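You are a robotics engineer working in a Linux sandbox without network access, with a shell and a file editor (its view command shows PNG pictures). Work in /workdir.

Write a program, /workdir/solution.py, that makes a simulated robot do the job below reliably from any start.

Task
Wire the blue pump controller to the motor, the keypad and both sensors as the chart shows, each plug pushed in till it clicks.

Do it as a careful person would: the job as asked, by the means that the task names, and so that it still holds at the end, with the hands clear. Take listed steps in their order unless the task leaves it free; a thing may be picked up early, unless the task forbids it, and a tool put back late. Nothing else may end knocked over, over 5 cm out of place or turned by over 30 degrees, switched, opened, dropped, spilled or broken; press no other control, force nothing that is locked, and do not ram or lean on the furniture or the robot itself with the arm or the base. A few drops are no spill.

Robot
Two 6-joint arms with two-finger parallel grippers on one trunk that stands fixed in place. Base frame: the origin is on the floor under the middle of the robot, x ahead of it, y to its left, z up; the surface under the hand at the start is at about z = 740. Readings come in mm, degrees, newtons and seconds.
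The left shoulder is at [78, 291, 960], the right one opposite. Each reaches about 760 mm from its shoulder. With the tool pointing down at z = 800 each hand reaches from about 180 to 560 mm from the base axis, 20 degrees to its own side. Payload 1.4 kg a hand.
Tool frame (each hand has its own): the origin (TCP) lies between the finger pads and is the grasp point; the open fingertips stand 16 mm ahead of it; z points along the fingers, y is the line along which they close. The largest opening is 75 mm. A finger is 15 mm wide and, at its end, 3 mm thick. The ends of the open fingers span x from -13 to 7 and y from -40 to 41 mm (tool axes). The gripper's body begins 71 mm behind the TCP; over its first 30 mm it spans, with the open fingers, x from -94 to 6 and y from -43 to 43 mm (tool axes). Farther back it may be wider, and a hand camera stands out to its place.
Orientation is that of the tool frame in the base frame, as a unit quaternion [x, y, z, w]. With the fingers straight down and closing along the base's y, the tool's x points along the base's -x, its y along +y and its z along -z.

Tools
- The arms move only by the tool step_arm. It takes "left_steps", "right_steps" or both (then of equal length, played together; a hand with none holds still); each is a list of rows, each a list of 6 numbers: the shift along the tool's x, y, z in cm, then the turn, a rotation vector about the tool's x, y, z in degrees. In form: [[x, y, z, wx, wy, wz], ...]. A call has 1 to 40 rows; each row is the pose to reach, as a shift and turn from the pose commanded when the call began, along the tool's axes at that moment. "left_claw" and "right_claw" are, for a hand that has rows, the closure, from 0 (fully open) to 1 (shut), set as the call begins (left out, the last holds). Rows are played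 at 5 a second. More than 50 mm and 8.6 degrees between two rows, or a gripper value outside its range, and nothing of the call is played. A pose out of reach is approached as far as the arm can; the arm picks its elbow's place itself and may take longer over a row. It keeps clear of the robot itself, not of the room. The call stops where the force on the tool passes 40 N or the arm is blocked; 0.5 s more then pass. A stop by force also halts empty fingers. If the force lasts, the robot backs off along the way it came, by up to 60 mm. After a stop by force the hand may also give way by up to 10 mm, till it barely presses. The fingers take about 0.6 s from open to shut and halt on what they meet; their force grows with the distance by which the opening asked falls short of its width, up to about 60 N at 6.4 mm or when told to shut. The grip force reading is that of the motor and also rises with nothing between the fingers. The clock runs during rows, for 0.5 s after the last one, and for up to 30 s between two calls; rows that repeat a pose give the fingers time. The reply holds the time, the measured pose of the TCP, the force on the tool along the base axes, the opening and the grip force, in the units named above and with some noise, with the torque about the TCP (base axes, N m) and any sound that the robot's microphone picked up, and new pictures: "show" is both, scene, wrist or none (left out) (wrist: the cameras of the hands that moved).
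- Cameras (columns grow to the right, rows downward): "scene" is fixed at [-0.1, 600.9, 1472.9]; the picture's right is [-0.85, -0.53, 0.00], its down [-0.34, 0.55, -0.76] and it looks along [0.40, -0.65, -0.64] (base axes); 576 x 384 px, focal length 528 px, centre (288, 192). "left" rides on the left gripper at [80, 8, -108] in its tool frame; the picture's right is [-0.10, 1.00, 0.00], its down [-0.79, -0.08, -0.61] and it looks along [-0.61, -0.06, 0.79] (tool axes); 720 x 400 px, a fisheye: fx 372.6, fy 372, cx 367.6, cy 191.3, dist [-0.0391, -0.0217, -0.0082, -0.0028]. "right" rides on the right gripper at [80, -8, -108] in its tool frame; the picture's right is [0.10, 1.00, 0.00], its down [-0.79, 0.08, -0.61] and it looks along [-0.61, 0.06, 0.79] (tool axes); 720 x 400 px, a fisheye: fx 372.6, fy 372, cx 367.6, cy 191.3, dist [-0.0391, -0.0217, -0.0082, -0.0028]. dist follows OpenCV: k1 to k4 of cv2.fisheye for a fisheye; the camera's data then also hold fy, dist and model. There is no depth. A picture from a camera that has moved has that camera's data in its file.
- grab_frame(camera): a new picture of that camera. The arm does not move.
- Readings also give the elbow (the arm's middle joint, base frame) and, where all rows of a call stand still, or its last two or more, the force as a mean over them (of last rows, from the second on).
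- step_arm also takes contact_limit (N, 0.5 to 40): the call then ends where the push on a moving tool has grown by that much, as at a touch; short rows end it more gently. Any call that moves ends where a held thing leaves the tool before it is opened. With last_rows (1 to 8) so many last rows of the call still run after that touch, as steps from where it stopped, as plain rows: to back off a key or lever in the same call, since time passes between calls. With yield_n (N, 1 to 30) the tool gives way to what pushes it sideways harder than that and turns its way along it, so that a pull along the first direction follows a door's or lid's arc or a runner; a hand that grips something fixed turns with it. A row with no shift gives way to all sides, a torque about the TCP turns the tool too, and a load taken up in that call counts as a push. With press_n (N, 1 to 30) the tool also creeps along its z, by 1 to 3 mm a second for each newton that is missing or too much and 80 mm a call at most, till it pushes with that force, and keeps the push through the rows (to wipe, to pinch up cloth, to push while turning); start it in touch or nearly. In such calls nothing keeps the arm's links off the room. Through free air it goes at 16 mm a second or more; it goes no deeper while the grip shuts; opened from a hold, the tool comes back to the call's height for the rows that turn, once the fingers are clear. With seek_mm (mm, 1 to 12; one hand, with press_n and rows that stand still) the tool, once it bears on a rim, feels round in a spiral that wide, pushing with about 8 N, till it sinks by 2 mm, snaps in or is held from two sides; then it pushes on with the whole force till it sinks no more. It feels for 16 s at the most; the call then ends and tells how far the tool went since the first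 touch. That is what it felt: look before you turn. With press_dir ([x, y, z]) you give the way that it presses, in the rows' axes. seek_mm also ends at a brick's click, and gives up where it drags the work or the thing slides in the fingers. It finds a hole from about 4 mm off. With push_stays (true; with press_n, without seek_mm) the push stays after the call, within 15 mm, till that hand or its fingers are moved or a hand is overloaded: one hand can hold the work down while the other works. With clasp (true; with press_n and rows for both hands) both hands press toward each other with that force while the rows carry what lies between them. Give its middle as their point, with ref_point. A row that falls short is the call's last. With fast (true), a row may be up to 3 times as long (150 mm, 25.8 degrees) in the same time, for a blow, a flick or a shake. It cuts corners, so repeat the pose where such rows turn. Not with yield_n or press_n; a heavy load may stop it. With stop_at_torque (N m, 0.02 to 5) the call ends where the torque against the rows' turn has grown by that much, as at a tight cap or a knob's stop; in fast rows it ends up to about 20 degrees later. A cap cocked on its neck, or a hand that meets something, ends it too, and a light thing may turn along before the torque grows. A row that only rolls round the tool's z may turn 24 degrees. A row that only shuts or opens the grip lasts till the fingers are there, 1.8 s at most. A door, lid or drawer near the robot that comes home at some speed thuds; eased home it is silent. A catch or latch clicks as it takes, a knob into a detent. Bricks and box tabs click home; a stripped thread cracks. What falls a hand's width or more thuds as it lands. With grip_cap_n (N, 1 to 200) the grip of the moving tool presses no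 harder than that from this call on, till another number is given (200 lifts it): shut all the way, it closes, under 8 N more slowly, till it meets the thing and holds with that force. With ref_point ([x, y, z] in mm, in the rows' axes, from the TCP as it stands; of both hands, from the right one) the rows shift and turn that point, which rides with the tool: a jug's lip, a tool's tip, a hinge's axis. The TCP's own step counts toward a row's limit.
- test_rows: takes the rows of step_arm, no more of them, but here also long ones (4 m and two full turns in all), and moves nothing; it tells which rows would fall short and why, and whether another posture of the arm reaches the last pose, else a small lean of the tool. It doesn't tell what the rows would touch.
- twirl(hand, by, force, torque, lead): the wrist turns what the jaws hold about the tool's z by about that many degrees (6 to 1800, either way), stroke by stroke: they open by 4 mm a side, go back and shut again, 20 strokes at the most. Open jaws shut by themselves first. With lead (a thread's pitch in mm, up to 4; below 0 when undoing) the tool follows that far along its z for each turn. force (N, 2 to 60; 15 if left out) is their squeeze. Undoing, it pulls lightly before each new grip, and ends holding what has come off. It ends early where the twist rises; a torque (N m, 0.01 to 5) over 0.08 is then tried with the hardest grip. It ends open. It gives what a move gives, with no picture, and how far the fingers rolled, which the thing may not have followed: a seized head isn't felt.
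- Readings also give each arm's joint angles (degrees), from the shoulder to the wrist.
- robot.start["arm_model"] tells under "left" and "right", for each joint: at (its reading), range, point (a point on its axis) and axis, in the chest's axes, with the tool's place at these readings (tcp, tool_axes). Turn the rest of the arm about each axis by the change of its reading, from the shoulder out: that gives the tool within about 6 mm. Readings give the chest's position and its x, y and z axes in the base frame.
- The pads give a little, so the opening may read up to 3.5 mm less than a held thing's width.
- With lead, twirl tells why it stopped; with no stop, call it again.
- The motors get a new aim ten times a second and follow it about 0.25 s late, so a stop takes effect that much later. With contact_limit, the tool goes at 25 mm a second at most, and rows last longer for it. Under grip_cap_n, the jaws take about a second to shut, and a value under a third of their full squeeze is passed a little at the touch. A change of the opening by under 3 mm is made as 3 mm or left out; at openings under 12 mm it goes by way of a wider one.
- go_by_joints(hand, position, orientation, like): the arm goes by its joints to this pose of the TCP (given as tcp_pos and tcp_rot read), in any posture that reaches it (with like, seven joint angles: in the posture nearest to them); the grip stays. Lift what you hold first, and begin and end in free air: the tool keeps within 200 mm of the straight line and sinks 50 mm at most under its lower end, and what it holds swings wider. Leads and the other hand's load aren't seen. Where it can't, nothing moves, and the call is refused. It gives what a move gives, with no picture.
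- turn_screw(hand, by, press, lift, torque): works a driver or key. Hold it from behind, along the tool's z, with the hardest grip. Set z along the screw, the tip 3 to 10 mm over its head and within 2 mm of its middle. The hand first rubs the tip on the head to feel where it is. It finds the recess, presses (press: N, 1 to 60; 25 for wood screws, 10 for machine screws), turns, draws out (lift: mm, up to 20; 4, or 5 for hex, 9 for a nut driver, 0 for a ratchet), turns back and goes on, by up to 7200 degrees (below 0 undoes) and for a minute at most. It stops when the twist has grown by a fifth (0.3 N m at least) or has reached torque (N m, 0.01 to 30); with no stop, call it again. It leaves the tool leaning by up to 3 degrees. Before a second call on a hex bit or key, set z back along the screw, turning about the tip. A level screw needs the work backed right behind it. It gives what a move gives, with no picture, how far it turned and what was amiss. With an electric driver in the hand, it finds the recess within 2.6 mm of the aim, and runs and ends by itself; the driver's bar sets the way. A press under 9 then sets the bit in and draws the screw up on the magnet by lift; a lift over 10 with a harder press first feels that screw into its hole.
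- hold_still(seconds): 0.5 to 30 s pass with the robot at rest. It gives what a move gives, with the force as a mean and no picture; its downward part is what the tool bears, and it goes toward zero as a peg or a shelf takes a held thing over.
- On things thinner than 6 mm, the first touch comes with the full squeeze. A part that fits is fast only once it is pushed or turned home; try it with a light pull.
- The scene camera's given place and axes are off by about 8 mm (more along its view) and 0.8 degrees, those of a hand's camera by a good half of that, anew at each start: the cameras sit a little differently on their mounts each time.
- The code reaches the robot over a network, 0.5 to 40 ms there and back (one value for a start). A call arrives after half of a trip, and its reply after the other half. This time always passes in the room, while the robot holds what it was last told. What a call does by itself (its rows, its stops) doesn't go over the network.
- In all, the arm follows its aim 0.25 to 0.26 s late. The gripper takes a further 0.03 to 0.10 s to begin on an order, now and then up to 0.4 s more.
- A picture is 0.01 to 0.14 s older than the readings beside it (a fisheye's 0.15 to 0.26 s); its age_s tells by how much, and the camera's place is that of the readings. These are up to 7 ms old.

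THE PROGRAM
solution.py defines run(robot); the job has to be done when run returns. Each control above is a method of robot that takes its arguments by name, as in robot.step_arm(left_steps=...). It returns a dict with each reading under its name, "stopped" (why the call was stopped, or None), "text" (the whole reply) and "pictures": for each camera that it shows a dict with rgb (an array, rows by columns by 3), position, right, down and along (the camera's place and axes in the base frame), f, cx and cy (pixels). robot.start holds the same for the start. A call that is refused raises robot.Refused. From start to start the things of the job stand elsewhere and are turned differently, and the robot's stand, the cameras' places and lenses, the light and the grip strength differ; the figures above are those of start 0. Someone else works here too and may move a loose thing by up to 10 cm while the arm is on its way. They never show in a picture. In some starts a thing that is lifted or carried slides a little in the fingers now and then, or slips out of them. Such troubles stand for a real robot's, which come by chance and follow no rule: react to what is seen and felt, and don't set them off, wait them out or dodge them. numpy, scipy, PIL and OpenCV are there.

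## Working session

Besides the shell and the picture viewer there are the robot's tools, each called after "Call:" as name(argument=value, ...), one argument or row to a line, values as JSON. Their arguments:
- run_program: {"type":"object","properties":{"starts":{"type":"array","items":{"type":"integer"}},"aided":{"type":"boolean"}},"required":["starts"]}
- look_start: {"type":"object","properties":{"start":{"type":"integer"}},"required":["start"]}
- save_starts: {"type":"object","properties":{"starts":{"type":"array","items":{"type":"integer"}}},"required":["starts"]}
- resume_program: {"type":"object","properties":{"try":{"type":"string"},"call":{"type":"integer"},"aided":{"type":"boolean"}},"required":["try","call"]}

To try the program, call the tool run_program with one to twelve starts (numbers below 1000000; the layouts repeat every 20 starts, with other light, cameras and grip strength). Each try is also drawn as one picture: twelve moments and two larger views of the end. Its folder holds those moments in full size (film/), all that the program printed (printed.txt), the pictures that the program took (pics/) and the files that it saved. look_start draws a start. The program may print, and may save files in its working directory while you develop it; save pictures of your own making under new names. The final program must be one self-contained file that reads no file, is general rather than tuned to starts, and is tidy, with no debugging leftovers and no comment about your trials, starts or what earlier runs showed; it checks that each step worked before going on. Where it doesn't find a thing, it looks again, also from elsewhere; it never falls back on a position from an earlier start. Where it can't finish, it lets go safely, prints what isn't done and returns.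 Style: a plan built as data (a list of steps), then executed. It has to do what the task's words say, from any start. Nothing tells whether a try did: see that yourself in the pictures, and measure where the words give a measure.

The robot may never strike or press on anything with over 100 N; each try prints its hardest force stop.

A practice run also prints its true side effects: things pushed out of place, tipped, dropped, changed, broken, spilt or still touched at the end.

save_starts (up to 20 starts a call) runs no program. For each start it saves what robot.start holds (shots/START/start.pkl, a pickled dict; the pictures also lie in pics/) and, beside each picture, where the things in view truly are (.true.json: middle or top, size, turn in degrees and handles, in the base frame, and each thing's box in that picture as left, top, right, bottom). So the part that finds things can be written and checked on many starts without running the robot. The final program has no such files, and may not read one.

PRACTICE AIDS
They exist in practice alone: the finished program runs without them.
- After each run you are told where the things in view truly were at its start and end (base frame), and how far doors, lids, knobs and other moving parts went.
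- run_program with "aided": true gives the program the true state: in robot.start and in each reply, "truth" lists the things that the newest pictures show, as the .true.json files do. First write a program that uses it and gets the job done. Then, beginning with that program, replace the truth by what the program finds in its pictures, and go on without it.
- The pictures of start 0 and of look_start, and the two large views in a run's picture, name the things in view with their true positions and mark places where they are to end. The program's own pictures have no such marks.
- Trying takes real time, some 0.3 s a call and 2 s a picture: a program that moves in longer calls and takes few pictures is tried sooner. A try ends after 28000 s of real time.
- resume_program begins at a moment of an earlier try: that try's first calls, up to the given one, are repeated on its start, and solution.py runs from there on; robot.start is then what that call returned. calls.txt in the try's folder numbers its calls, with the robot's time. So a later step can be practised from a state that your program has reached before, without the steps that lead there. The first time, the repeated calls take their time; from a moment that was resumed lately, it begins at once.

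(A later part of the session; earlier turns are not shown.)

```bash
cd /workdir && cat src/a_geom.py src/b_things.py
```

```text
"""Wires the pump controller to the motor, the keypad and both sensors.

The hand cameras find the sockets and, on the way, calibrate the arms against them. Each plug is
found on the mat, taken from behind with a leaning hand, measured in the grip, lined up with its
socket and pushed in till it clicks.

Lengths are in mm, angles in degrees, forces in N. Poses are 4 x 4 matrices.
"""
from collections import Counter
from dataclasses import dataclass, replace
from functools import cached_property
from itertools import chain, islice, product

import cv2
import numpy as np
from scipy.ndimage import gaussian_filter1d
from scipy.spatial.transform import Rotation


# ---------------------------------------------------------------- geometry

def pose(position=(0, 0, 0), rotation=None):
    T = np.eye(4)
    T[:3, 3] = position
    if rotation is not None:
        T[:3, :3] = rotation
    return T


def inverse(T):
    return pose(-T[:3, :3].T @ T[:3, 3], T[:3, :3].T)


def apply(T, points):
    return np.asarray(points, float) @ T[:3, :3].T + T[:3, 3]


def turn(x=0.0, y=0.0, z=0.0):
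    return pose(rotation=cv2.Rodrigues(np.radians([x, y, z]))[0])


def shift(x=0.0, y=0.0, z=0.0):
    return pose((x, y, z))


def from_vector(v):
    """The pose for a shift and a rotation vector."""
    return shift(*v[:3]) @ turn(*v[3:])


def to_vector(T):
    return np.r_[T[:3, 3], Rotation.from_matrix(T[:3, :3]).as_rotvec(degrees=True)]


def heading(T):
    """The direction of a pose's x axis, seen from above."""
    return float(np.degrees(np.arctan2(T[1, 0], T[0, 0])))


def level(T):
    """The upright pose with the same place and heading."""
    return shift(*T[:3, 3]) @ turn(z=heading(T))


def wrap(angle):
    return (angle + 180) % 360 - 180


def unit(v):
    return v / (np.linalg.norm(v, axis=-1, keepdims=True) + 1e-12)


def solve(residuals, x, mean, information, scale):
    """One robust Gauss-Newton step under a Gaussian prior. Gives the state and its information."""
    r = residuals(x)
    J = np.array([(residuals(x + 1e-3 * e) - r) / 1e-3 for e in np.eye(len(x))]).T
    w = 1 / (1 + (r / scale) ** 2)
    H = information + J.T @ (J * w[:, None])
    return x - np.linalg.solve(H, J.T @ (w * r) + information @ (x - mean)), H


# ---------------------------------------------------------------- pictures

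@dataclass
class Outline:
    """Points on a thing's visible lines, in its own frame. Where width is 0 the line is an edge
    whose colour mix rises toward `across`; else it is a bar of that width, bright in the mix."""
    points: np.ndarray
    along: np.ndarray
    across: np.ndarray
    mix: np.ndarray
    width: np.ndarray

    @staticmethod
    def of(lines):
        """From lines given as (start, end, across, mix, width, number of points)."""
        rows = []
        for a, b, across, mix, width, count in lines:
            way = np.subtract(b, a, dtype=float)
            points = a + np.outer((np.arange(count) + 0.5) / count, way)
            rows.append(np.hstack([points, np.tile([*unit(way), *across, *mix, width], (count, 1))]))
        rows = np.vstack(rows)
        return Outline(rows[:, :3], rows[:, 3:6], rows[:, 6:9], rows[:, 9:12], rows[:, 12])

    def part(self, chosen):
        return Outline(*(column[chosen] for column in vars(self).values()))


@dataclass
class Match:
    """Where an outline's points were found in a picture."""
    points: np.ndarray
    pixels: np.ndarray
    normals: np.ndarray
    share: float

    def errors(self, picture, T):
        return ((picture.project(apply(T, self.points)) - self.pixels) * self.normals).sum(1)


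class Picture:
    """A picture of a hand's fisheye camera. Poses passed in are in the camera's frame."""

    def __init__(self, data):
        self.rgb = np.asarray(data["rgb"], np.float32)
        self.focal = np.array([data["f"], data["fy"]])
        self.centre = np.array([data["cx"], data["cy"]])
        self.dist = np.asarray(data["dist"])
        axes = np.array([data["right"], data["down"], data["along"]]).T
        self.read_pose = pose(data["position"], Rotation.from_matrix(axes).as_matrix())

    @cached_property
    def masks(self):
        return colour_masks(self.rgb)

    @cached_property
    def smooth(self):
        return cv2.GaussianBlur(self.rgb, (0, 0), 1.0)

    def radius(self, angle):
        k, a = self.dist, angle * angle
        return angle * (1 + a * (k[0] + a * (k[1] + a * (k[2] + a * k[3]))))

    def project(self, points):
        r = np.hypot(points[..., 0], points[..., 1]) + 1e-9
        angle = np.minimum(np.arctan2(r, points[..., 2]), 1.3)
        return points[..., :2] * (self.radius(angle) / r)[..., None] * self.focal + self.centre

    def contains(self, pixels, margin=4):
        size = np.array(self.rgb.shape[1::-1])
        return (((pixels > margin) & (pixels < size - margin)).all(-1)
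                & (np.linalg.norm(pixels - self.centre, axis=-1) < 345))

    def sample(self, pixels, image=None, method=cv2.INTER_LINEAR):
        flat = np.ascontiguousarray(pixels, np.float32).reshape(len(pixels), -1, 2)
        image = self.rgb if image is None else image
        values = cv2.remap(image, flat, None, method, borderMode=cv2.BORDER_REPLICATE)
        return values.reshape(pixels.shape[:-1] + image.shape[2:])

    def draw(self, outline, T):
        """An outline's pixels, its normals there and the half widths of its bars."""
        points, R = apply(T, outline.points), T[:3, :3]
        pixels = self.project(points)
        tangent = self.project(points + 0.1 * outline.along @ R.T) - pixels
        normals = unit(tangent[:, ::-1] * [-1, 1])
        scale = ((self.project(points + 0.1 * outline.across @ R.T) - pixels) * normals).sum(1) * 10
        return pixels, normals * np.sign(scale)[:, None], outline.width * abs(scale) / 2

    def search(self, outline, T, span):
        """The shift in pixels, up to span, at which the outline fits best."""
        pixels, normals, half = self.draw(outline, T)
        steps = np.arange(-span, span + 1.0)
        shifts = np.stack(np.meshgrid(steps, steps), -1).reshape(-1, 2)

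        def value(offset):
            at = (pixels + normals * offset[:, None])[:, None] + shifts
            return (self.sample(at, self.smooth) * outline.mix[:, None]).sum(-1)

        above, below = value(half + 2), value(-half - 2)
        response = np.where(half[:, None] > 0, value(half * 0) - np.maximum(above, below), above - below)
        score = np.tanh(response[self.contains(pixels)] / 40).sum(0)
        return shifts[np.argmax(score - 0.02 * np.linalg.norm(shifts, axis=1))]

    def match(self, outline, T, reach, offset=(0, 0), colour=None):
        """Finds the outline's lines within reach pixels of where the pose puts them.
        With a colour, edges count for little where that colour goes on outside them."""
        pixels, normals, half = self.draw(outline, T)
        pixels = pixels + offset
        step, pad = 0.25, np.ceil(min(half.max(), 12) + 4)
        line = np.arange(-reach - pad, reach + pad + 0.01, step)
        profile = self.sample(pixels[:, None] + normals[:, None] * line[:, None], method=cv2.INTER_CUBIC)
        slope = gaussian_filter1d((profile * outline.mix[:, None]).sum(-1), 3.2, order=1) / step
        places = np.arange(-reach, reach + 0.01, step)
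        rows = np.arange(len(pixels))

        def slope_at(at):
            index = np.stack(np.broadcast_arrays((at - line[0]) / step, rows[:, None]), -1)
            return self.sample(index, slope.astype(np.float32))

        flank = np.where(half > 0, np.maximum(half, 1.2), 0)[:, None]
        rise, fall = slope_at(places - flank), -slope_at(places + flank)
        score = np.where(flank > 0, np.sqrt(rise.clip(0) * fall.clip(0)), rise)
        peaks = np.zeros_like(score)
        peaks[:, 1:-1] = score[:, 1:-1] * (score[:, 1:-1] >= np.maximum(score[:, :-2], score[:, 2:]))
        if colour:
            outside = pixels[:, None] + normals[:, None] * (places - 2.5)[:, None]
            peaks *= 1 - 0.85 * self.sample(outside, self.masks[colour])
        best = peaks.argmax(1)
        found = (peaks.max(1) > 5) & self.contains(pixels) & ((half == 0) | (half > 0.8))
        best = best.clip(1, len(places) - 2)
        a, b, c = (score[rows, best + i] for i in (-1, 0, 1))
        at = places[best] + step * 0.5 * (a - c) / np.minimum(a - 2 * b + c, -1e-6)
        return Match(outline.points[found], (pixels + normals * at[:, None])[found], normals[found],
                     float((found & (abs(at) < 1)).mean()))


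# ---------------------------------------------------------------- the equipment

TABLE = 740.0
SOCKET_HEIGHT = 45.0
PLUG_LENGTH = 32.0              # of a plug's body, without nose and sleeve
SLEEVE_LENGTH = 10.0
CORNER = 2.0                    # radius of a plug's edges


@dataclass(frozen=True)
class Lead:
    width: float
    height: float
    nose: float
    keyed: bool
    plug_mix: tuple
    frame_mix: tuple


LEADS = {
    "red": Lead(22, 16, 12, True, (1, -0.8, -0.2), (1, -0.5, -0.3)),
    "yellow": Lead(16, 14, 12, True, (1, 0, -1), (0.6, 0.5, -0.6)),
    "blue": Lead(14, 14, 10, False, (-0.3, -0.9, 1.2), (-0.5, -0.2, 1)),
    "white": Lead(14, 14, 10, False, (0.6, -0.2, 0.4), (0.33, 0.33, 0.33)),
}


@dataclass(frozen=True)
class Device:
    sockets: dict               # colour of a socket's frame: its place to the left of the middle
    frame: tuple                # half width and half height of the frames
    foot: float                 # half length of the straight part of the lower front edge
    bulk: tuple                 # its blocks: where each begins behind the front, its half width and its top


DEVICES = {
    "controller": Device({"yellow": 72, "red": 24, "white": -24, "blue": -72}, (16.5, 13.5), 92, ((0, 98, 33),)),
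    "motor": Device({"red": 0}, (16.1, 13.1), 20, ((0, 29, 33), (28, 75, 68))),
    "keypad": Device({"yellow": 0}, (16.4, 13.3), 26, ((0, 32, 42),)),
    "pressure sensor": Device({"blue": 0}, (15.8, 12.8), 18, ((0, 24, 36),)),
    "flow sensor": Device({"white": 0}, (15.8, 12.8), 18, ((0, 24, 36),)),
}
FRAME_BAR = 3.0
CONTROLLER_TOP = 31.6           # above the sockets
FOOT = 43.5                     # how far below the sockets the rounded lower edges are seen
MAT_MIX = (-0.3, 1.1, 0)
FINGER_HULL = ((7, -1.5, 18), (7, 5, 18), (-6, -1.5, 18), (7, 28, -38), (-30, 36, -45), (-45, -1.5, -25), (7, -1.5, -50))
PALM = (6, 0, -45)


def device_outline(name):
    """A device's front; x points into it, and the origin is level with its sockets."""
    device = DEVICES[name]
    (w, h), foot = device.frame, device.foot
    lines = [((0, -foot, -FOOT), (0, foot, -FOOT), (0, 0, -1), MAT_MIX, 0, int(foot / 2.5))]
    if name == "controller":
        lines.append(((0, -foot, CONTROLLER_TOP), (0, foot, CONTROLLER_TOP), (0, 0, 1), (0, 0.5, 0.5), 0, 30))
    for colour, y in device.sockets.items():
        mix = LEADS[colour].frame_mix
        for s in (-1, 1):
            lines.append(((0, y - w + 2.5, s * h), (0, y + w - 2.5, s * h), (0, 0, 1), mix, FRAME_BAR, 12))
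            lines.append(((0, y + s * w, 2.5 - h), (0, y + s * w, h - 2.5), (0, 1, 0), mix, FRAME_BAR, 10))
    return Outline.of(lines)


def finger_outline(opening):
    """The ends of both fingers as the hand's camera sees them, in the tool's frame."""
    lines = []
    for s in (-1, 1):
        for a, b, across, count in (((6.15, 0.7, 16), (6.15, 2.5, 16), (0, 0, 1), 5),
                                    ((6.15, 3.2, 14), (6.15, 7.05, -8), (0, s, 0), 14),
                                    ((5.15, 0, 15.5), (-4, 0, 15.7), (0, -s, 0), 7),
                                    ((-6, 0, 14), (-15, 0, 4), (0, -s, 0), 7)):
            a, b = ((x, s * (opening / 2 + y), z) for x, y, z in (a, b))
            lines.append((a, b, across, MAT_MIX, 0, count))
    return Outline.of(lines)


def plug_corners(colour, inset=0.0):
    lead = LEADS[colour]
    half = np.array([PLUG_LENGTH, lead.width, lead.height]) / 2 - inset
    return np.array([(x, y, z) for x in (-1, 1) for y in (-1, 1) for z in (-1, 1)]) * half


def plug_hull(colour, T, margin):
    """The corners of a box round a plug at T, with its nose and its sleeve."""
    corners = plug_corners(colour, -margin)
    corners[:, 0] += np.where(corners[:, 0] > 0, LEADS[colour].nose, -SLEEVE_LENGTH)
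    return apply(T, corners)


def plug_outline(colour, T):
    """The rim of a plug's body as the camera sees it at the pose T; x points to the nose."""
    eye = inverse(T)[:3, 3]
    corners = plug_corners(colour, CORNER)
    edges = np.array([(i, i + bit) for i in range(8) for bit in (1, 2, 4) if not i & bit])
    a, b = corners[edges.T]
    out = unit(np.cross(a - eye, b - eye))
    out *= np.sign((out * a).sum(1))[:, None]
    on_rim = ((corners - a[:, None]) * out[:, None]).sum(2).max(1) < 1e-6
    counts = np.linalg.norm(np.cross(b - a, unit(a - eye)), axis=1).astype(int).clip(2)
    return Outline.of([(a[i] + CORNER * out[i], b[i] + CORNER * out[i], -out[i], LEADS[colour].plug_mix, 0, counts[i])
                       for i in np.flatnonzero(on_rim)])


def colourfulness(rgb):
    """How much of each lead's colour the pixels hold."""
    r, g, b = np.moveaxis(rgb, -1, 0)
    low, high = rgb.min(-1), rgb.max(-1)
    return {"red": r - np.maximum(g, b), "yellow": np.minimum(r, g) - b,
            "blue": b - np.maximum(r, 0.8 * g), "white": 1.5 * low - 0.5 * high}


def colour_masks(rgb):
    """The pixels that show each lead's colour, the black of the sleeves and the green mat."""
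    rgb = cv2.GaussianBlur(rgb, (0, 0), 0.8)
    r, g, b = np.moveaxis(rgb, -1, 0)
    green = (g > 1.15 * r) & (g > 1.05 * b) & (g > 40)
    mat_r, mat_g, _ = np.median(rgb[green], axis=0) if green.any() else (80, 120, 90)
    low, high = rgb.min(-1), rgb.max(-1)
    pale = 1 - 0.45 * (1 - mat_r / mat_g)
    masks = {"red": (r > 1.5 * g) & (r > 1.45 * b) & (r > 0.4 * mat_g),
             "yellow": (np.minimum(r, g) > 1.4 * b) & (g > 0.66 * r) & (r > 0.9 * g) & (r > 0.7 * mat_g),
             "blue": (b > 1.28 * g) & (b > 1.5 * r) & (b > 0.45 * mat_g),
             "white": (r > pale * g) & (low > 0.76 * high) & (low > 0.7 * mat_g),
             "black": (high < 0.62 * mat_g) & (g < 1.2 * r + 4),
             "mat": (r < pale * g) & (b < 1.05 * g) & (g > 0.4 * mat_g)}
    return {name: mask.astype(np.float32) for name, mask in masks.items()}


def find_frames(picture, camera):
    """The coloured frames of the sockets in a picture, as (colour, place)."""
    ty, tz = np.meshgrid(np.arange(-24.0, 25), np.arange(-19.0, 20))
    templates = [np.clip(2 - abs(np.maximum(abs(ty) - 16.3, abs(tz - slope * ty) - 13.3)), 0, 1).astype(np.float32)
                 for slope in (-0.1, 0, 0.1)]
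    y, z = np.meshgrid(camera[1, 3] - np.arange(-330.0, 330), TABLE + SOCKET_HEIGHT - np.arange(-55.0, 55))
    hits = []
    for x in camera[0, 3] + np.geomspace(130, 400, 26):
        wall = np.stack([np.full_like(y, x), y, z], -1)
        amounts = colourfulness(picture.sample(picture.project(apply(inverse(camera), wall))))
        for template in templates:
            plain = template - template.mean()
            contrasts = np.array([cv2.matchTemplate(amount, plain / (plain ** 2).sum(), cv2.TM_CCORR)
                                  for amount in amounts.values()])
            for (colour, amount), strongest in zip(amounts.items(), contrasts >= contrasts.max(0).clip(20)):
                likeness = cv2.matchTemplate(amount, template, cv2.TM_CCOEFF_NORMED) * strongest
                peaks = (likeness > 0.68) & (likeness == cv2.dilate(likeness, np.ones((15, 15))))
                hits += [(likeness[i, j], colour, wall[i + 19, j + 24]) for i, j in zip(*np.nonzero(peaks))]
    frames = []
    for _, colour, place in sorted(hits, key=lambda hit: -hit[0]):
        way = unit(place - camera[:3, 3])
        if all(np.linalg.norm(way - unit(other - camera[:3, 3])) > 0.05 for _, other in frames):
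            frames.append((colour, place))
    return frames


def fit_plug(picture, colour, parent, guess, spread, span, noise=0.7, roll=0.0):
    """Fits a plug's body to a picture. `parent` is the pose, seen from the camera, of the frame that
    the guess is given in; `spread` tells how far the guess may be off, in its own axes, and `noise`
    how far the rim may be, in pixels. The plug may be rolled about its length from the guess.
    Gives the plug's pose in that frame and the share of its rim that was found there."""
    def placed(x):
        return guess @ from_vector(x) @ turn(x=roll)

    def seen(x):
        return parent @ placed(x)

    x, information = np.zeros(6), np.diag(1 / np.square(spread, dtype=float))
    offset = picture.search(plug_outline(colour, seen(x)), seen(x), span)
    for turn_number, reach in enumerate((5, 4, 3, 2, 2)):
        first = turn_number == 0
        match = picture.match(plug_outline(colour, seen(x)), seen(x), reach, offset * first, colour)
        if len(match.points) < 8:
            return placed(0 * x), 0.0
        for scale in (100 if first else 4, 2):
            x, _ = solve(lambda v: match.errors(picture, seen(v)) / noise, x, np.zeros(6), information, scale)
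    return placed(x), picture.match(plug_outline(colour, seen(x)), seen(x), 2, colour=colour).share


def body_likeness(picture, colour, T):
    """How well a plug's colour fills its rim, and ends there, at the pose T seen from the camera."""
    rim, inward, _ = picture.draw(plug_outline(colour, T), T)
    margin = 1.5 * max(1, picture.focal[0] / np.linalg.norm(T[:3, 3]))
    inside, outside = (picture.sample(rim + inward * margin * s, picture.masks[colour]).mean() for s in (1, -1))
    return float(inside - outside)


def fit_seated(picture, camera, colour, seat):
    """How well a picture shows a plug in a socket, and how far it stands out: that is, where the
    line of sight to it meets the socket's level."""
    view, fits = inverse(camera), [(0.0, 0.0)]
    for out in (0, 5, 10):
        T, share = fit_plug(picture, colour, view, seat @ shift(x=-out), (3, 1, 0.7, 1, 1.5, 1.5), 5)
        eye, middle = apply(inverse(seat), [camera[:3, 3], T[:3, 3]])
        inside, beside, _ = middle - middle[2] * (eye - middle) / (eye[2] - middle[2])
        if inside < 3 and abs(beside) < 3:
            fits.append((share + body_likeness(picture, colour, view @ T), -inside))
    return max(fits)


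def tail_likeness(picture, colour, T):
    """How well a black sleeve and a cord bear out which end of a plug at T is its rear."""
    behind = np.r_[np.linspace(4, 8, 5), np.linspace(3, 11, 5) + SLEEVE_LENGTH] + PLUG_LENGTH / 2
    pixels = picture.project(apply(T, np.outer(behind, (-1, 0, 0))))
    around = pixels[5:, None] + [(-1, 0), (1, 0), (0, -1), (0, 1)]
    return float(picture.sample(pixels[:5], picture.masks["black"]).mean()
                 + picture.sample(around, picture.masks[colour]).max(1).mean()) / 2


@dataclass
class Plug:
    """A plug that lies on the mat, or on something that holds it up by `rise`."""
    colour: str
    pose: np.ndarray
    score: float
    eye: np.ndarray             # from where it was seen
    rise: float = 0.0

    @property
    def place(self):
        return self.pose[:3, 3]


def roll_of(T):
    return float(np.degrees(np.arctan2(T[2, 1], T[2, 2])))


def lying_pose(colour, place, yaw, roll=0.0, rise=0.0):
    lead, T = LEADS[colour], turn(z=yaw) @ turn(x=roll)
    return shift(place[0], place[1], TABLE + rise + abs(T[2, 1:3]) @ (lead.width, lead.height) / 2) @ T


def fit_lying(picture, camera, colour, place, yaw, span, noise, rise=0.0):
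    """Fits a plug that lies near a place: flat, or rolled over by a twist in its cord.
    Gives its pose, the share of its rim that was found and how well its colour fills the rim."""
    view, period, fits = inverse(camera), 180 if LEADS[colour].keyed else 90, []
    for roll in range(0, period, 30):
        spread = (6, 6, 4, 10, 12, 10) if rise else (6, 6, 1.5, 10 if roll else 2, 3, 10)
        T, share = fit_plug(picture, colour, view, level(lying_pose(colour, place, yaw, roll, rise)), spread, span, noise, roll)
        body = body_likeness(picture, colour, view @ T)
        fits.append((share + body - 0.2 * bool(roll), T @ turn(x=-period * round(roll_of(T) / period)), share, body))
        if share + body > 1.6:
            break
    return max(fits, key=lambda fit: fit[0])[1:]


def refit(picture, camera, plug):
    """Fits a plug anew to a picture from close by. It may lie higher than it seemed, on a cord or on another plug.
    Gives whether it was found."""
    sight, fits = (plug.eye - plug.place) / (plug.eye - plug.place)[2], []
    for rise in dict.fromkeys((plug.rise, 0, 10, 20, 30, 40)):
        place = plug.place + sight * (rise - plug.rise)
        T, share, body = fit_lying(picture, camera, plug.colour, place, heading(plug.pose), 20, 2.0, rise)
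        print("hover", rise, round(share, 2), round(body, 2), to_vector(inverse(plug.pose) @ T), T[:3, 3], round(heading(T)), round(roll_of(T)))  # dev
        if share + max(body, 0.1) > 0.85:       # glare can hide its colour, but not its rim
            fits.append((share + body - 0.2 * bool(rise), rise, T))
        if share > 0.75:
            break
    if fits:
        _, rise, T = max(fits, key=lambda fit: fit[0])
        flat = lying_pose(plug.colour, T[:3, 3], heading(T), roll_of(T) * (abs(roll_of(T)) > 10))
        plug.eye, plug.rise = camera[:3, 3], max(T[2, 3] - flat[2, 3], 0) if rise else 0
        plug.pose = shift(z=plug.rise) @ flat
    return bool(fits)


def turned_round(T):
    return shift(*T[:3, 3]) @ turn(z=180) @ shift(*-T[:3, 3]) @ T


def plug_seeds(picture, camera, colour, front):
    """Places on the mat, short of x = front, where a picture shows a patch of a plug's colour and size."""
    lead, cell, (eye_x, eye_y, eye_z) = LEADS[colour], 1.5, camera[:3, 3]
    sight = min(2.2 * (eye_z - TABLE) + 80, 420)
    x, y = np.meshgrid(np.arange(min(eye_x - sight, front - 10), front, cell), np.arange(eye_y - sight, eye_y + sight, cell))
    mat = np.stack([x, y, np.full_like(x, TABLE + lead.height / 2)], -1)
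    pixels = picture.project(apply(inverse(camera), mat))
    plan = (picture.sample(pixels, picture.masks[colour]) > 0.5) & picture.contains(pixels) & (np.hypot(x - eye_x, y - eye_y) < sight)
    bodies = cv2.morphologyEx(plan.astype(np.uint8), cv2.MORPH_OPEN, cv2.getStructuringElement(cv2.MORPH_ELLIPSE, (7, 7)))
    count, labels, stats, _ = cv2.connectedComponentsWithStats(bodies)
    seeds = []
    for label in range(1, count):
        area = stats[label, cv2.CC_STAT_AREA] * cell ** 2
        if 220 < area < 5000:
            patch = mat[labels == label]
            middle = patch.mean(0)
            seeds.append(middle)
            if area > 1.7 * PLUG_LENGTH * lead.width:
                axes = np.linalg.svd(patch - middle, full_matrices=False)[2]
                seeds += [patch[(patch - middle) @ axis * s > 0].mean(0) for axis in axes[:2] for s in (-1, 1)]
    return seeds


def find_plugs(picture, camera, colour, front):
    """The plugs of one colour that a picture shows on the mat, the surest first."""
    view, plugs = inverse(camera), []

    def tail(T):
        """A device's dark front can pass for a sleeve, so a tail that ends at one counts for less."""
        at_device = apply(T, (-PLUG_LENGTH - SLEEVE_LENGTH, 0, 0))[0] > front - 5
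        return tail_likeness(picture, colour, view @ T) * (0.5 if at_device else 1)

    def merit(T):
        corners = picture.project(apply(view @ T, plug_corners(colour, 2.5)))
        return picture.sample(corners, picture.masks[colour]).mean() + tail(T)

    for seed in plug_seeds(picture, camera, colour, front):
        yaw = max(range(0, 360, 10), key=lambda angle: merit(lying_pose(colour, seed, angle)))
        T, share, body = fit_lying(picture, camera, colour, seed, yaw, 3, 0.7)
        T = max(T, turned_round(T), key=tail)
        if share > 0.5 and body > 0.55 and tail(T) > 0.3:
            plugs.append(Plug(colour, T, share + body + 0.5 * tail(T), camera[:3, 3]))
    return distinct(plugs)


def distinct(plugs):
    kept = []
    for plug in sorted(plugs, key=lambda p: -p.score):
        if all(np.linalg.norm(plug.place - other.place) > 13 for other in kept):
            kept.append(plug)
    return kept
```

```bash
cd /workdir && cat src/c_arm.py src/d_survey.py src/e_room.py
```

```text
# ---------------------------------------------------------------- the arms

JOINTS = [0, 1, 3, 4, 5, 6]                                 # the readings that are real joints
LAG_UP = np.array([0.2, 0.66, 0.3, 0.25, 0.3, 0.26])        # how far friction makes each joint trail its command
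LAG_DOWN = np.array([0.2, 0.66, 0.52, 0.38, 0.3, 0.26])
STIFFNESS = np.array([80, 80, 80, 10, 10, 10])              # N m for a radian
MAX_LAG = np.array([0.7, 1.4, 1.25, 1.9, 1.9, 1.3])         # bounds the push of a move that meets something
PLAY = 0.13                                                 # of the first joint, to either side
MIN_ELBOW = 19.0
FULL_OPENING = 75.0
STAND_FRONT, STAND_TOP = 170.0, 858.0                       # the robot keeps its hands out of its stand
FINGER_EDGES = (((6, 3, 16), (-6, 3, 15)), ((6, 7, -8), (-28, 10, -14)),        # from tip to root: x, thickness and z
                ((6, 19, -37), (-53, 21, -37)), ((6, 29, -62), (-89, 29, -55)))


class Trouble(Exception):
    """A step didn't work."""


def hand_pose(x, y, z, yaw, lean):
    """A tool that points down, leans forward and faces the way yaw."""
    return shift(x, y, z) @ turn(z=yaw) @ turn(y=180 - lean)


def hand_corners(opening):
    """The outermost points of the fingers, the camera and the wrist, in the tool's frame."""
    fingers = [(x, s * (opening / 2 + y), z) for x, y, z in chain(*FINGER_EDGES) for s in (-1, 1)]
    return [*fingers, *product((98,), (-22, 22), (-125, -95)), *product((-90, 0), (-55, 55), (-166,))]


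def facing(T):
    """The yaw of a tool's pose."""
    return wrap(heading(T) + 180)


def between(start, end, step, angle):
    """Poses along a straight move that begins and ends gently. The hand never faces backward on it."""
    way, swing = end[:3, 3] - start[:3, 3], facing(end) - facing(start)
    tilt = to_vector(inverse(turn(z=swing) @ start) @ end)[3:]
    count = int(np.pi / 2 * max(np.linalg.norm(way) / step, np.linalg.norm([swing, *tilt]) / angle)) + 1
    return [pose(start[:3, 3] + s * way, (turn(z=s * swing) @ start @ turn(*s * tilt))[:3, :3])
            for s in (1 - np.cos(np.linspace(0, np.pi, count + 1)[1:])) / 2]


class Arm:
    """One arm. Poses passed in and out are true ones: the readings corrected by `error`."""

    def __init__(self, robot, side):
        self.robot, self.side, self.sign = robot, side, 1 if side == "left" else -1
        model, chest = robot.start["arm_model"][side], np.round(robot.start["chest position"])
        self.model_joints = np.array(model["at"])[JOINTS]
        self.limits = np.array(model["range"])[JOINTS]
        self.points = np.array(model["point"])[JOINTS] + chest
        self.axes = unit(np.array(model["axis"])[JOINTS])
        self.model_tool = pose(model["tcp"] + chest, Rotation.from_matrix(np.array(model["tool_axes"]).T).as_matrix())
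        self.error = np.zeros(6)        # true joint angles less read ones
        self.play = 0.0
        self.joints = self.model_joints
        self.read(robot.start)
        self.command = self.joints
        self.adrift = False             # whether the robot's own command may differ from this one
        self.mount = inverse(self.forward(self.joints)) @ Picture(robot.start["pictures"][side]).read_pose

    def linkage(self, joints):
        T, points, axes = np.eye(4), [], []
        for point, axis, angle in zip(self.points, self.axes, joints - self.model_joints):
            points.append(apply(T, point))
            axes.append(T[:3, :3] @ axis)
            link = turn(*(axis * angle))
            link[:3, 3] = point - link[:3, :3] @ point
            T = T @ link
        return T @ self.model_tool, np.array(points), np.array(axes)

    def forward(self, joints):
        return self.linkage(joints)[0]

    def jacobian(self, joints):
        """The tool's shift and turn, in the base's axes, for a degree of each joint."""
        T, points, axes = self.linkage(joints)
        return np.vstack([np.radians(np.cross(axes, T[:3, 3] - points)).T, axes.T])

    def joints_for(self, T, near, spare=-2.0):
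        """The joint angles that put the tool at T, so far within their limits, or None."""
        joints = np.array(near, float)
        for _ in range(30):
            now = self.forward(joints)
            miss = np.r_[T[:3, 3] - now[:3, 3], to_vector(T @ inverse(now))[3:]]
            if abs(miss).max() < 1e-3:
                read = joints - self.error
                free = ((read > self.limits[:, 0] + spare) & (read < self.limits[:, 1] - spare)).all()
                return joints if free and read[2] > MIN_ELBOW + spare else None
            change = np.linalg.solve(self.jacobian(joints), miss)
            joints += change * min(1, 15 / abs(change).max())
        return None

    def reaches(self, *poses, opening=FULL_OPENING, elbow=0.0):
        """Whether the tool gets to all the poses, clear of the stand and with the elbow bent so far."""
        for T in poses:
            joints = self.joints_for(T, self.model_joints, 3) if abs(facing(T)) < 150 else None
            if joints is None or joints[2] - self.error[2] < elbow:
                return False
            x, _, z = apply(self.forward(joints - self.error), hand_corners(opening)).T
            if ((x < STAND_FRONT) & (z < STAND_TOP)).any():
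                return False
        return True

    @property
    def true_joints(self):
        return self.joints + self.error + (self.play, 0, 0, 0, 0, 0)

    @property
    def tool(self):
        return self.forward(self.true_joints)

    @property
    def camera(self):
        return self.tool @ self.mount

    def read(self, reply):
        """Takes in a reply. The tool's place is read finer than the joints, so it refines them."""
        joints = np.array(reply[f"{self.side}_joint angles"])[JOINTS]
        J, miss = self.jacobian(joints)[:3], reply[f"{self.side}_tcp_pos"] - self.forward(joints)[:3, 3]
        joints += J.T @ np.linalg.solve(J @ J.T + 8 * np.eye(3), miss)
        self.play = float(np.clip(self.play - (joints[0] - self.joints[0]), -PLAY, PLAY))
        self.joints, self.reply = joints, reply
        self.opening = reply[f"{self.side}_opening"]
        self.force = np.array(reply.get(f"{self.side}_mean force", reply[f"{self.side}_force"]))

    def send(self, commands, opening=None, look=False, **options):
        """Plays joint commands as rows. With look it gives a picture from the last."""
        if opening is not None:
            options[f"{self.side}_claw"] = float(np.clip(1 - opening / FULL_OPENING, 0, 1))
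        path, stretch = [self.command], 3 if options.get("fast") else 1
        for joints in np.clip(commands + commands[-1:] * 2 * look, *self.limits.T):
            way = to_vector(inverse(self.forward(path[-1])) @ self.forward(joints))
            count = int(max(np.linalg.norm(way[:3]) / 45, np.linalg.norm(way[3:]) / 7.5) / stretch) + 1
            path += list(np.linspace(path[-1], joints, count + 1)[1:])
        for first in range(1, len(path), 40):
            part, origin = path[first:first + 40], inverse(self.forward(self.command))
            options[f"{self.side}_steps"] = [(to_vector(origin @ self.forward(joints)) / (10, 10, 10, 1, 1, 1)).tolist()
                                             for joints in part]
            self.read(self.robot.step_arm(show="wrist" if look and first + 40 >= len(path) else "none", **options))
            self.command = part[-1]
            if self.reply["stopped"] or "out of reach" in self.reply["text"]:
                self.command, self.adrift = self.joints, True
                raise Trouble(f"the {self.side} arm stopped short: {self.reply['stopped'] or 'out of reach'}")
        return Picture(self.reply["pictures"][self.side]) if look else None

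    def commands_along(self, poses):
        """Joint commands that lead through the poses, each ahead by what friction holds back.
        Poses on the way that are out of reach are left out."""
        commands, joints, play = [], self.true_joints, self.play
        lag = np.clip(self.command - self.joints, -MAX_LAG, MAX_LAG)
        for T in poses:
            aim = self.joints_for(T, joints)
            if aim is None:
                aim = self.joints_for(T, self.model_joints)
            if aim is None:
                if T is poses[-1]:
                    raise Trouble(f"the {self.side} arm doesn't reach {T[:3, 3].round()}")
                continue
            change, joints = aim - joints, aim
            lag = np.clip(lag + 8 * change, np.minimum(lag, -LAG_DOWN), np.maximum(lag, LAG_UP))
            play = float(np.clip(play - 8 * change[0], -PLAY, PLAY))
            commands.append(joints - self.error - (play, 0, 0, 0, 0, 0) + lag)
        return commands

    def move(self, *waypoints, opening=None, step=30, look=False):
        """Goes through the waypoints in straight lines, by at most `step` a row."""
        poses = [self.tool]
        for T in waypoints:
            poses += between(poses[-1], T, step, step / 6)
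        return self.send(self.commands_along(poses[1:]), opening, look)

    def windup(self, joints, point, force):
        """By how much the soft joints' commands must lead for a point of the tool to push with a force."""
        T, points, axes = self.linkage(joints)
        torques = np.cross(axes, apply(T, point) - points) @ force / 1000
        return np.degrees(torques / STIFFNESS)

    def miss(self, T):
        return to_vector(inverse(T) @ self.tool)

    def settle(self, T, tolerance):
        """Corrects the tool's place where the readings put it too far from T."""
        for _ in range(3):
            if np.linalg.norm(self.miss(T)[:3]) > tolerance:
                self.move(T, step=6)

    def come_down(self, T):
        """Lowers the tool to T. It makes corrections from a little above, so as not to drag on what is below."""
        self.move(T, step=6)
        for tolerance in (2.5, 4):
            if np.linalg.norm(self.miss(T)[:3]) > tolerance:
                self.move(shift(z=5) @ T, T, step=6)
        if np.linalg.norm(self.miss(T)[:3]) > 7:
            raise Trouble(f"the {self.side} hand is held up on its way down")

    def restate(self):
        """In free air, gives the robot the command anew as a pose in the base's frame."""
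        T = self.forward(self.command)
        self.read(self.robot.go_by_joints(hand=self.side, position=T[:3, 3].tolist(),
                                          orientation=Rotation.from_matrix(T[:3, :3]).as_quat().tolist(),
                                          like=np.insert(self.command, 2, 0).tolist()))
        self.adrift = False

    def hold(self, rows=1, opening=None, look=False):
        return self.send([self.command] * rows, opening, look)


# ---------------------------------------------------------------- where things truly are

JOINT_SPREAD = 2.0              # of the joints' errors that stay
SLACK_SPREAD = 0.12             # of those that change as the arm moves
MOUNT_SPREAD = (3, 3, 5.5, 0.3, 0.3, 0.3)
SIGHT = 380.0                   # farther devices are too small in a picture to be measured


def covered(picture, arm, shapes=()):
    """The pixels that the hand covers, or one of the convex shapes, given in the base's frame."""
    fingers = [apply(arm.tool, [(x, s * (arm.opening / 2 + y), z) for x, y, z in FINGER_HULL]) for s in (-1, 1)]
    mask = np.zeros(picture.rgb.shape[:2], np.uint8)
    for shape in [*fingers, *shapes]:
        rim = picture.project(apply(inverse(arm.camera), shape)).astype(np.int32)
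        cv2.fillConvexPoly(mask, cv2.convexHull(rim), 1)
    mask[int(picture.project(apply(inverse(arm.mount), PALM))[1]):] = 1
    return mask


class Survey:
    """A Kalman filter over the devices' places, the arms' joint errors and the cameras' mounts."""

    def __init__(self, arms):
        self.parts, spreads = {}, []
        for key, spread in ([(name, (300, 300, 0.5)) for name in DEVICES]
                            + [((arm.side, part), spread) for arm in arms for part, spread in
                               (("joints", [JOINT_SPREAD] * 6), ("slack", [SLACK_SPREAD] * 6), ("mount", MOUNT_SPREAD))]):
            self.parts[key] = slice(len(spreads), len(spreads) + len(spread))
            spreads += spread
        self.state = np.zeros(len(spreads))
        self.covariance = np.diag(np.square(spreads, dtype=float))
        yaws = [self.parts[name].start + 2 for name in DEVICES]
        self.covariance[np.ix_(yaws, yaws)] += 4.0 ** 2
        self.arms = arms
        self.given_mounts = {arm.side: arm.mount for arm in arms}
        self.last_joints = {arm.side: arm.joints for arm in arms}
        self.found, self.occupied = set(), set()

    def device(self, name, state=None):
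        x, y, yaw = (self.state if state is None else state)[self.parts[name]]
        return shift(x, y, TABLE + SOCKET_HEIGHT) @ turn(z=yaw)

    def socket(self, name, colour):
        """A socket's mouth; x points into it."""
        return self.device(name) @ shift(y=DEVICES[name].sockets[colour])

    def seat(self, name, colour):
        """The pose of a plug that is home."""
        return self.socket(name, colour) @ shift(x=-PLUG_LENGTH / 2)

    def mount(self, arm, state):
        return self.given_mounts[arm.side] @ from_vector(state[self.parts[arm.side, "mount"]])

    def joint_error(self, arm, state):
        return state[self.parts[arm.side, "joints"]] + state[self.parts[arm.side, "slack"]]

    def view(self, arm, state):
        """The base as the arm's camera sees it."""
        joints = arm.true_joints - arm.error + self.joint_error(arm, state)
        return inverse(arm.forward(joints) @ self.mount(arm, state))

    def adopt(self, state, information=None):
        self.state = state
        if information is not None:
            self.covariance = np.linalg.inv(information)
        for arm in self.arms:
            arm.error, arm.mount = self.joint_error(arm, state), self.mount(arm, state)

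    def age(self, arm):
        """Forgets the slack by as much as the arm has moved since its last picture."""
        kept = np.ones(len(self.state))
        kept[self.parts[arm.side, "slack"]] = 0.95 * np.exp(-abs(arm.joints - self.last_joints[arm.side]).max() / 15)
        self.covariance = self.covariance * np.outer(kept, kept) + np.diag((1 - kept ** 2) * SLACK_SPREAD ** 2)
        self.last_joints[arm.side] = arm.joints
        self.adopt(self.state * kept)

    def fit_mount(self, arm, picture):
        """Finds the camera's place on the hand from its view of the fingers. Gives whether it did."""
        outline, part = finger_outline(arm.opening), self.parts[arm.side, "mount"]
        prior, fits = np.diag(1 / np.square(MOUNT_SPREAD)), []

        def tool(v):
            return inverse(self.given_mounts[arm.side] @ from_vector(v))

        for depth in (-10, -5, 0, 5, 10):
            v = np.array([0, 0, depth, 0, 0, 0.0])
            offset = picture.search(outline, tool(v), 30)
            for scales, reach in (((100, 3), 4), ((3, 3), 4), ((3, 3), 3), ((3, 3), 3)):
                match, offset = picture.match(outline, tool(v), reach, offset), (0, 0)
                for scale in scales if len(match.points) > 10 else ():
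                    v, information = solve(lambda u: match.errors(picture, tool(u)) / 0.6, v, 0 * v, prior, scale)
            if match.share > 0.6:
                fits.append((match.share, v, information))
        if fits:
            _, self.state[part], information = max(fits, key=lambda fit: fit[0])
            self.covariance[part, part] = np.linalg.inv(information)
            self.adopt(self.state)
        return bool(fits)

    def discover(self, arm, picture):
        """Picks out devices by their sockets: the controller has four in a row, each other one has one.
        Gives whether the controller was in view."""
        frames = find_frames(picture, arm.camera)
        eye, sockets = arm.camera[:3, 3], DEVICES["controller"].sockets

        def row(seed_colour, seed):
            level = [(colour, place, eye + (place - eye) * (seed[0] - eye[0]) / (place[0] - eye[0]))
                     for colour, place in frames]
            return [("controller", colour, place) for colour, place, at in level
                    if np.linalg.norm(at - seed - (0, sockets[colour] - sockets[seed_colour], 0)) < 14]

        sightings = max((row(*frame) for frame in frames), key=len, default=[])
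        if len(sightings) < 3:
            return False
        middle = np.mean([place[1] - sockets[colour] for _, colour, place in sightings])
        for name, device in DEVICES.items():
            sightings += [(name, colour, place) for colour, place in frames if name != "controller"
                          and colour in device.sockets and abs(place[1] - middle) > 125][:1]
        pixels = picture.project(apply(inverse(arm.camera), [place for _, _, place in sightings]))
        for name, colour, place in sightings:
            if name not in self.found:
                self.state[self.parts[name]][:2] = place[0], place[1] - DEVICES[name].sockets[colour]
                self.found.add(name)

        def errors(state):
            places = [apply(self.device(name, state), (0, DEVICES[name].sockets[colour], 0)) for name, colour, _ in sightings]
            return (picture.project(apply(self.view(arm, state), places)) - pixels).ravel() / 2

        state, prior = self.state, np.linalg.inv(self.covariance)
        for scale in (100, 100, 10, 3):
            state, information = solve(errors, state, self.state, prior, scale)
        self.adopt(state, information)
        return True

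    def refine(self, arm, picture, held=()):
        """Fits the fronts of the known devices to a picture. Gives, for each, the share that was seen."""
        self.age(arm)
        outlines, offsets = {}, {}
        plugs = [apply(self.seat(name, colour), plug_corners(colour, -1.5)) for name, colour in self.occupied]
        hidden = covered(picture, arm, [*plugs, *held])
        for name in sorted(self.found):
            outline, T = device_outline(name), self.view(arm, self.state) @ self.device(name)
            pixels, eye = picture.draw(outline, T)[0], inverse(T)[:3, 3]
            visible = picture.contains(pixels) & (picture.sample(pixels, hidden, cv2.INTER_NEAREST) == 0)
            if visible.sum() > 15 and unit(eye)[0] < -0.45 and np.linalg.norm(eye) < SIGHT:
                outlines[name] = outline.part(visible)
                offsets[name] = picture.search(outlines[name], T, 9)
        state, prior, matches = self.state, np.linalg.inv(self.covariance), {}

        def errors(state):
            view = self.view(arm, state)
            return np.concatenate([match.errors(picture, view @ self.device(name, state)) for name, match in matches.items()])

        for reach, scales in ((4, (5, 2)), (3, (1.5,)), (2, (1,))):
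            view = self.view(arm, state)
            matches = {name: picture.match(outline, view @ self.device(name, state), reach, offsets.pop(name, (0, 0)))
                       for name, outline in outlines.items()}
            if sum(len(match.points) for match in matches.values()) < 15:
                return {}
            for scale in scales:
                state, information = solve(errors, state, self.state, prior, scale)
        self.adopt(state, information)
        return {name: match.share for name, match in matches.items()}


# ---------------------------------------------------------------- room for the hand

LOW_GRIP = 18.0                 # the tool's height over the mat with the fingertips just clear of it
HIGH_GRIP = 21.5                # and with them clear of the cords
DEEPEST = 13.0                  # a plug whose middle is higher than this lies on something
PAD_LENGTH = 22.0               # along which a leaning finger meets the plug
GRIP_BACK = 8.0                 # of a leaning tool behind the middle of the plug's body
EASY_ELBOW = 36.0               # a straighter arm doesn't keep to its command closely enough for a grasp
MAX_ROLL = 40.0                 # of a hand that takes a plug off the mat
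SQUARING = 30.0                 # a plug that is rolled by less against the fingers is turned square as they shut
CELL = 2.0                      # of the map of the mat


def solid(corners):
    """Points that fill the convex body with these corners."""
    a, b = np.array(list(corners), float)[np.array(np.triu_indices(8, 1))]
    return np.vstack([a + (b - a) * s for s in np.linspace(0, 1, 9)])


def hand_shape(arm, opening):
    """Points that fill the gripper and its camera, in the tool's frame."""
    fingers = [solid((x, s * (opening / 2 + y), z) for x, thickness, z in lower + upper for y in (0, thickness))
               for lower, upper in zip(FINGER_EDGES, FINGER_EDGES[1:]) for s in (-1, 1)]
    body = solid(product((-94, 6), (-45, 45), (-230, -71)))
    camera = apply(arm.mount, solid(product((-18, 18), (-18, 18), (-40, 4))))
    return np.vstack([*fingers, body, camera])


@dataclass
class Obstacle:
    """A block that reaches down to the table, and the distance to keep from it."""
    pose: np.ndarray
    xs: tuple
    half_width: float
    top: float
    margin: float

    def spare(self, points):
        x, y, z = apply(inverse(self.pose), points).T
        outside = np.array([np.maximum(self.xs[0] - x, x - self.xs[1]), abs(y) - self.half_width, z - self.top])
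        return np.linalg.norm(outside.clip(0), axis=0).min() - self.margin


def plug_obstacle(colour, T, cord=0, margin=3):
    """A plug, with so much of its cord."""
    lead = LEADS[colour]
    ends = (-PLUG_LENGTH / 2 - SLEEVE_LENGTH - cord, PLUG_LENGTH / 2 + lead.nose)
    return Obstacle(level(T), ends, lead.width / 2, lead.height / 2, margin)


def fixed_obstacles(survey):
    """The devices and the plugs that are in them."""
    devices = [Obstacle(survey.device(name), (start, 200), half_width, top, 5)
               for name in survey.found for start, half_width, top in DEVICES[name].bulk]
    plugs = [plug_obstacle(colour, survey.seat(name, colour), 30) for name, colour in survey.occupied]
    return devices + plugs


def is_clear(points, obstacles, spare=0.0):
    return all(obstacle.spare(points) > spare for obstacle in obstacles)


class MatMap:
    """Where the pictures have shown bare mat before the devices, and where cords."""

    def __init__(self, controller):
        self.frame = controller @ shift(-360, -500, 2 - SOCKET_HEIGHT)
        x, y = np.meshgrid(np.arange(0, 356, CELL), np.arange(0, 1000, CELL))
        self.places = apply(self.frame, np.stack([x, y, 0 * x], -1))
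        self.bare, self.cords = np.zeros((2, *x.shape), np.float32)

    def update(self, arm, picture, plugs):
        """Takes in a picture, but for what the hand and the plugs hide."""
        places = apply(inverse(arm.camera), self.places)
        pixels = picture.project(places)
        in_view = picture.contains(pixels) & (np.linalg.norm(places, axis=-1) < SIGHT)
        past_hand, seen = (in_view & (picture.sample(pixels, covered(picture, arm, shapes), cv2.INTER_NEAREST) == 0)
                           for shapes in ([], [plug_hull(plug.colour, plug.pose, 1.5) for plug in plugs]))
        coloured = np.max([picture.masks[colour] for colour in LEADS], axis=0)
        self.bare[seen] = picture.sample(pixels, picture.masks["mat"])[seen]
        self.cords[past_hand] = (picture.sample(pixels, coloured) * seen)[past_hand]

    def patch(self, layer, T, xs, half_width):
        """A layer's cells in a rectangle round the pose T."""
        x, y = np.meshgrid(np.arange(*xs, CELL), np.arange(-half_width, half_width + 1, CELL))
        cells = apply(inverse(self.frame) @ level(T), np.stack([x, y, 0 * x], -1))[..., :2] / CELL
        return cv2.remap(layer, cells.astype(np.float32), None, cv2.INTER_LINEAR)

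    def is_bare(self, colour, T):
        """Whether a plug at T would lie on bare mat, with room for the fingers."""
        return self.patch(self.bare, T, (-28, 29), LEADS[colour].width / 2 + 16).mean() > 0.98

    def cord_under(self, grasp, T):
        """Whether the fingers would catch a cord as they take a plug at T."""
        middle = -3 if grasp.lean else -grasp.back
        return self.patch(self.cords, T, (middle - 11, middle + 12), grasp.opening / 2 + 4).sum() > 4


@dataclass
class Grasp:
    """A way to take a plug that lies on the mat."""
    arm: Arm
    opening: float
    lean: float = 0.0           # forward, along the plug
    back: float = 0.0           # of the tool behind the middle of the plug's body
    roll: float = 0.0           # about the plug's length
    skew: float = 0.0           # about the vertical

    def tool(self, T, above=0.0):
        """The tool's pose for a plug at T, or on the way there."""
        height = (LOW_GRIP if self.lean else HIGH_GRIP) - min(T[2, 3] - TABLE, DEEPEST)
        height += self.opening / 2 * np.radians(abs(self.roll))
        return level(T) @ turn(x=self.roll) @ hand_pose(-self.back, 0, height + above, self.skew, self.lean)

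    def grip(self, T):
        """The pose that the plug will have in the tool's frame."""
        return squared(inverse(self.tool(T)) @ T)

    def has_room(self, T, obstacles, spare=0.0):
        return is_clear(apply(self.tool(T), hand_shape(self.arm, self.opening)), obstacles, spare)

    def squares(self, T):
        """Whether the fingers meet two faces of a plug at T: its sides, if it is to be plugged in."""
        twist = roll_of(T) - self.roll
        return abs(self.roll) < MAX_ROLL and abs(twist if self.lean else wrap(4 * twist) / 4) < SQUARING

    def fits(self, T, obstacles, spare=0.0):
        return (self.squares(T) and self.has_room(T, obstacles, spare)
                and self.arm.reaches(self.tool(T), self.tool(T, 70), opening=self.opening, elbow=EASY_ELBOW))


def squared(grip):
    """A plug's pose in the tool's frame once the flat fingers have centred it and turned it square."""
    side = 1 + np.argmax(abs(grip[1, 1:3]))
    axes = grip[:3, :3] * [[1], [0], [1]]
    axes[:, side] = (0, np.sign(grip[1, side]), 0)
    u, _, v = np.linalg.svd(axes)
    return pose(grip[:3, 3] * (1, 0, 1), u @ v)
```

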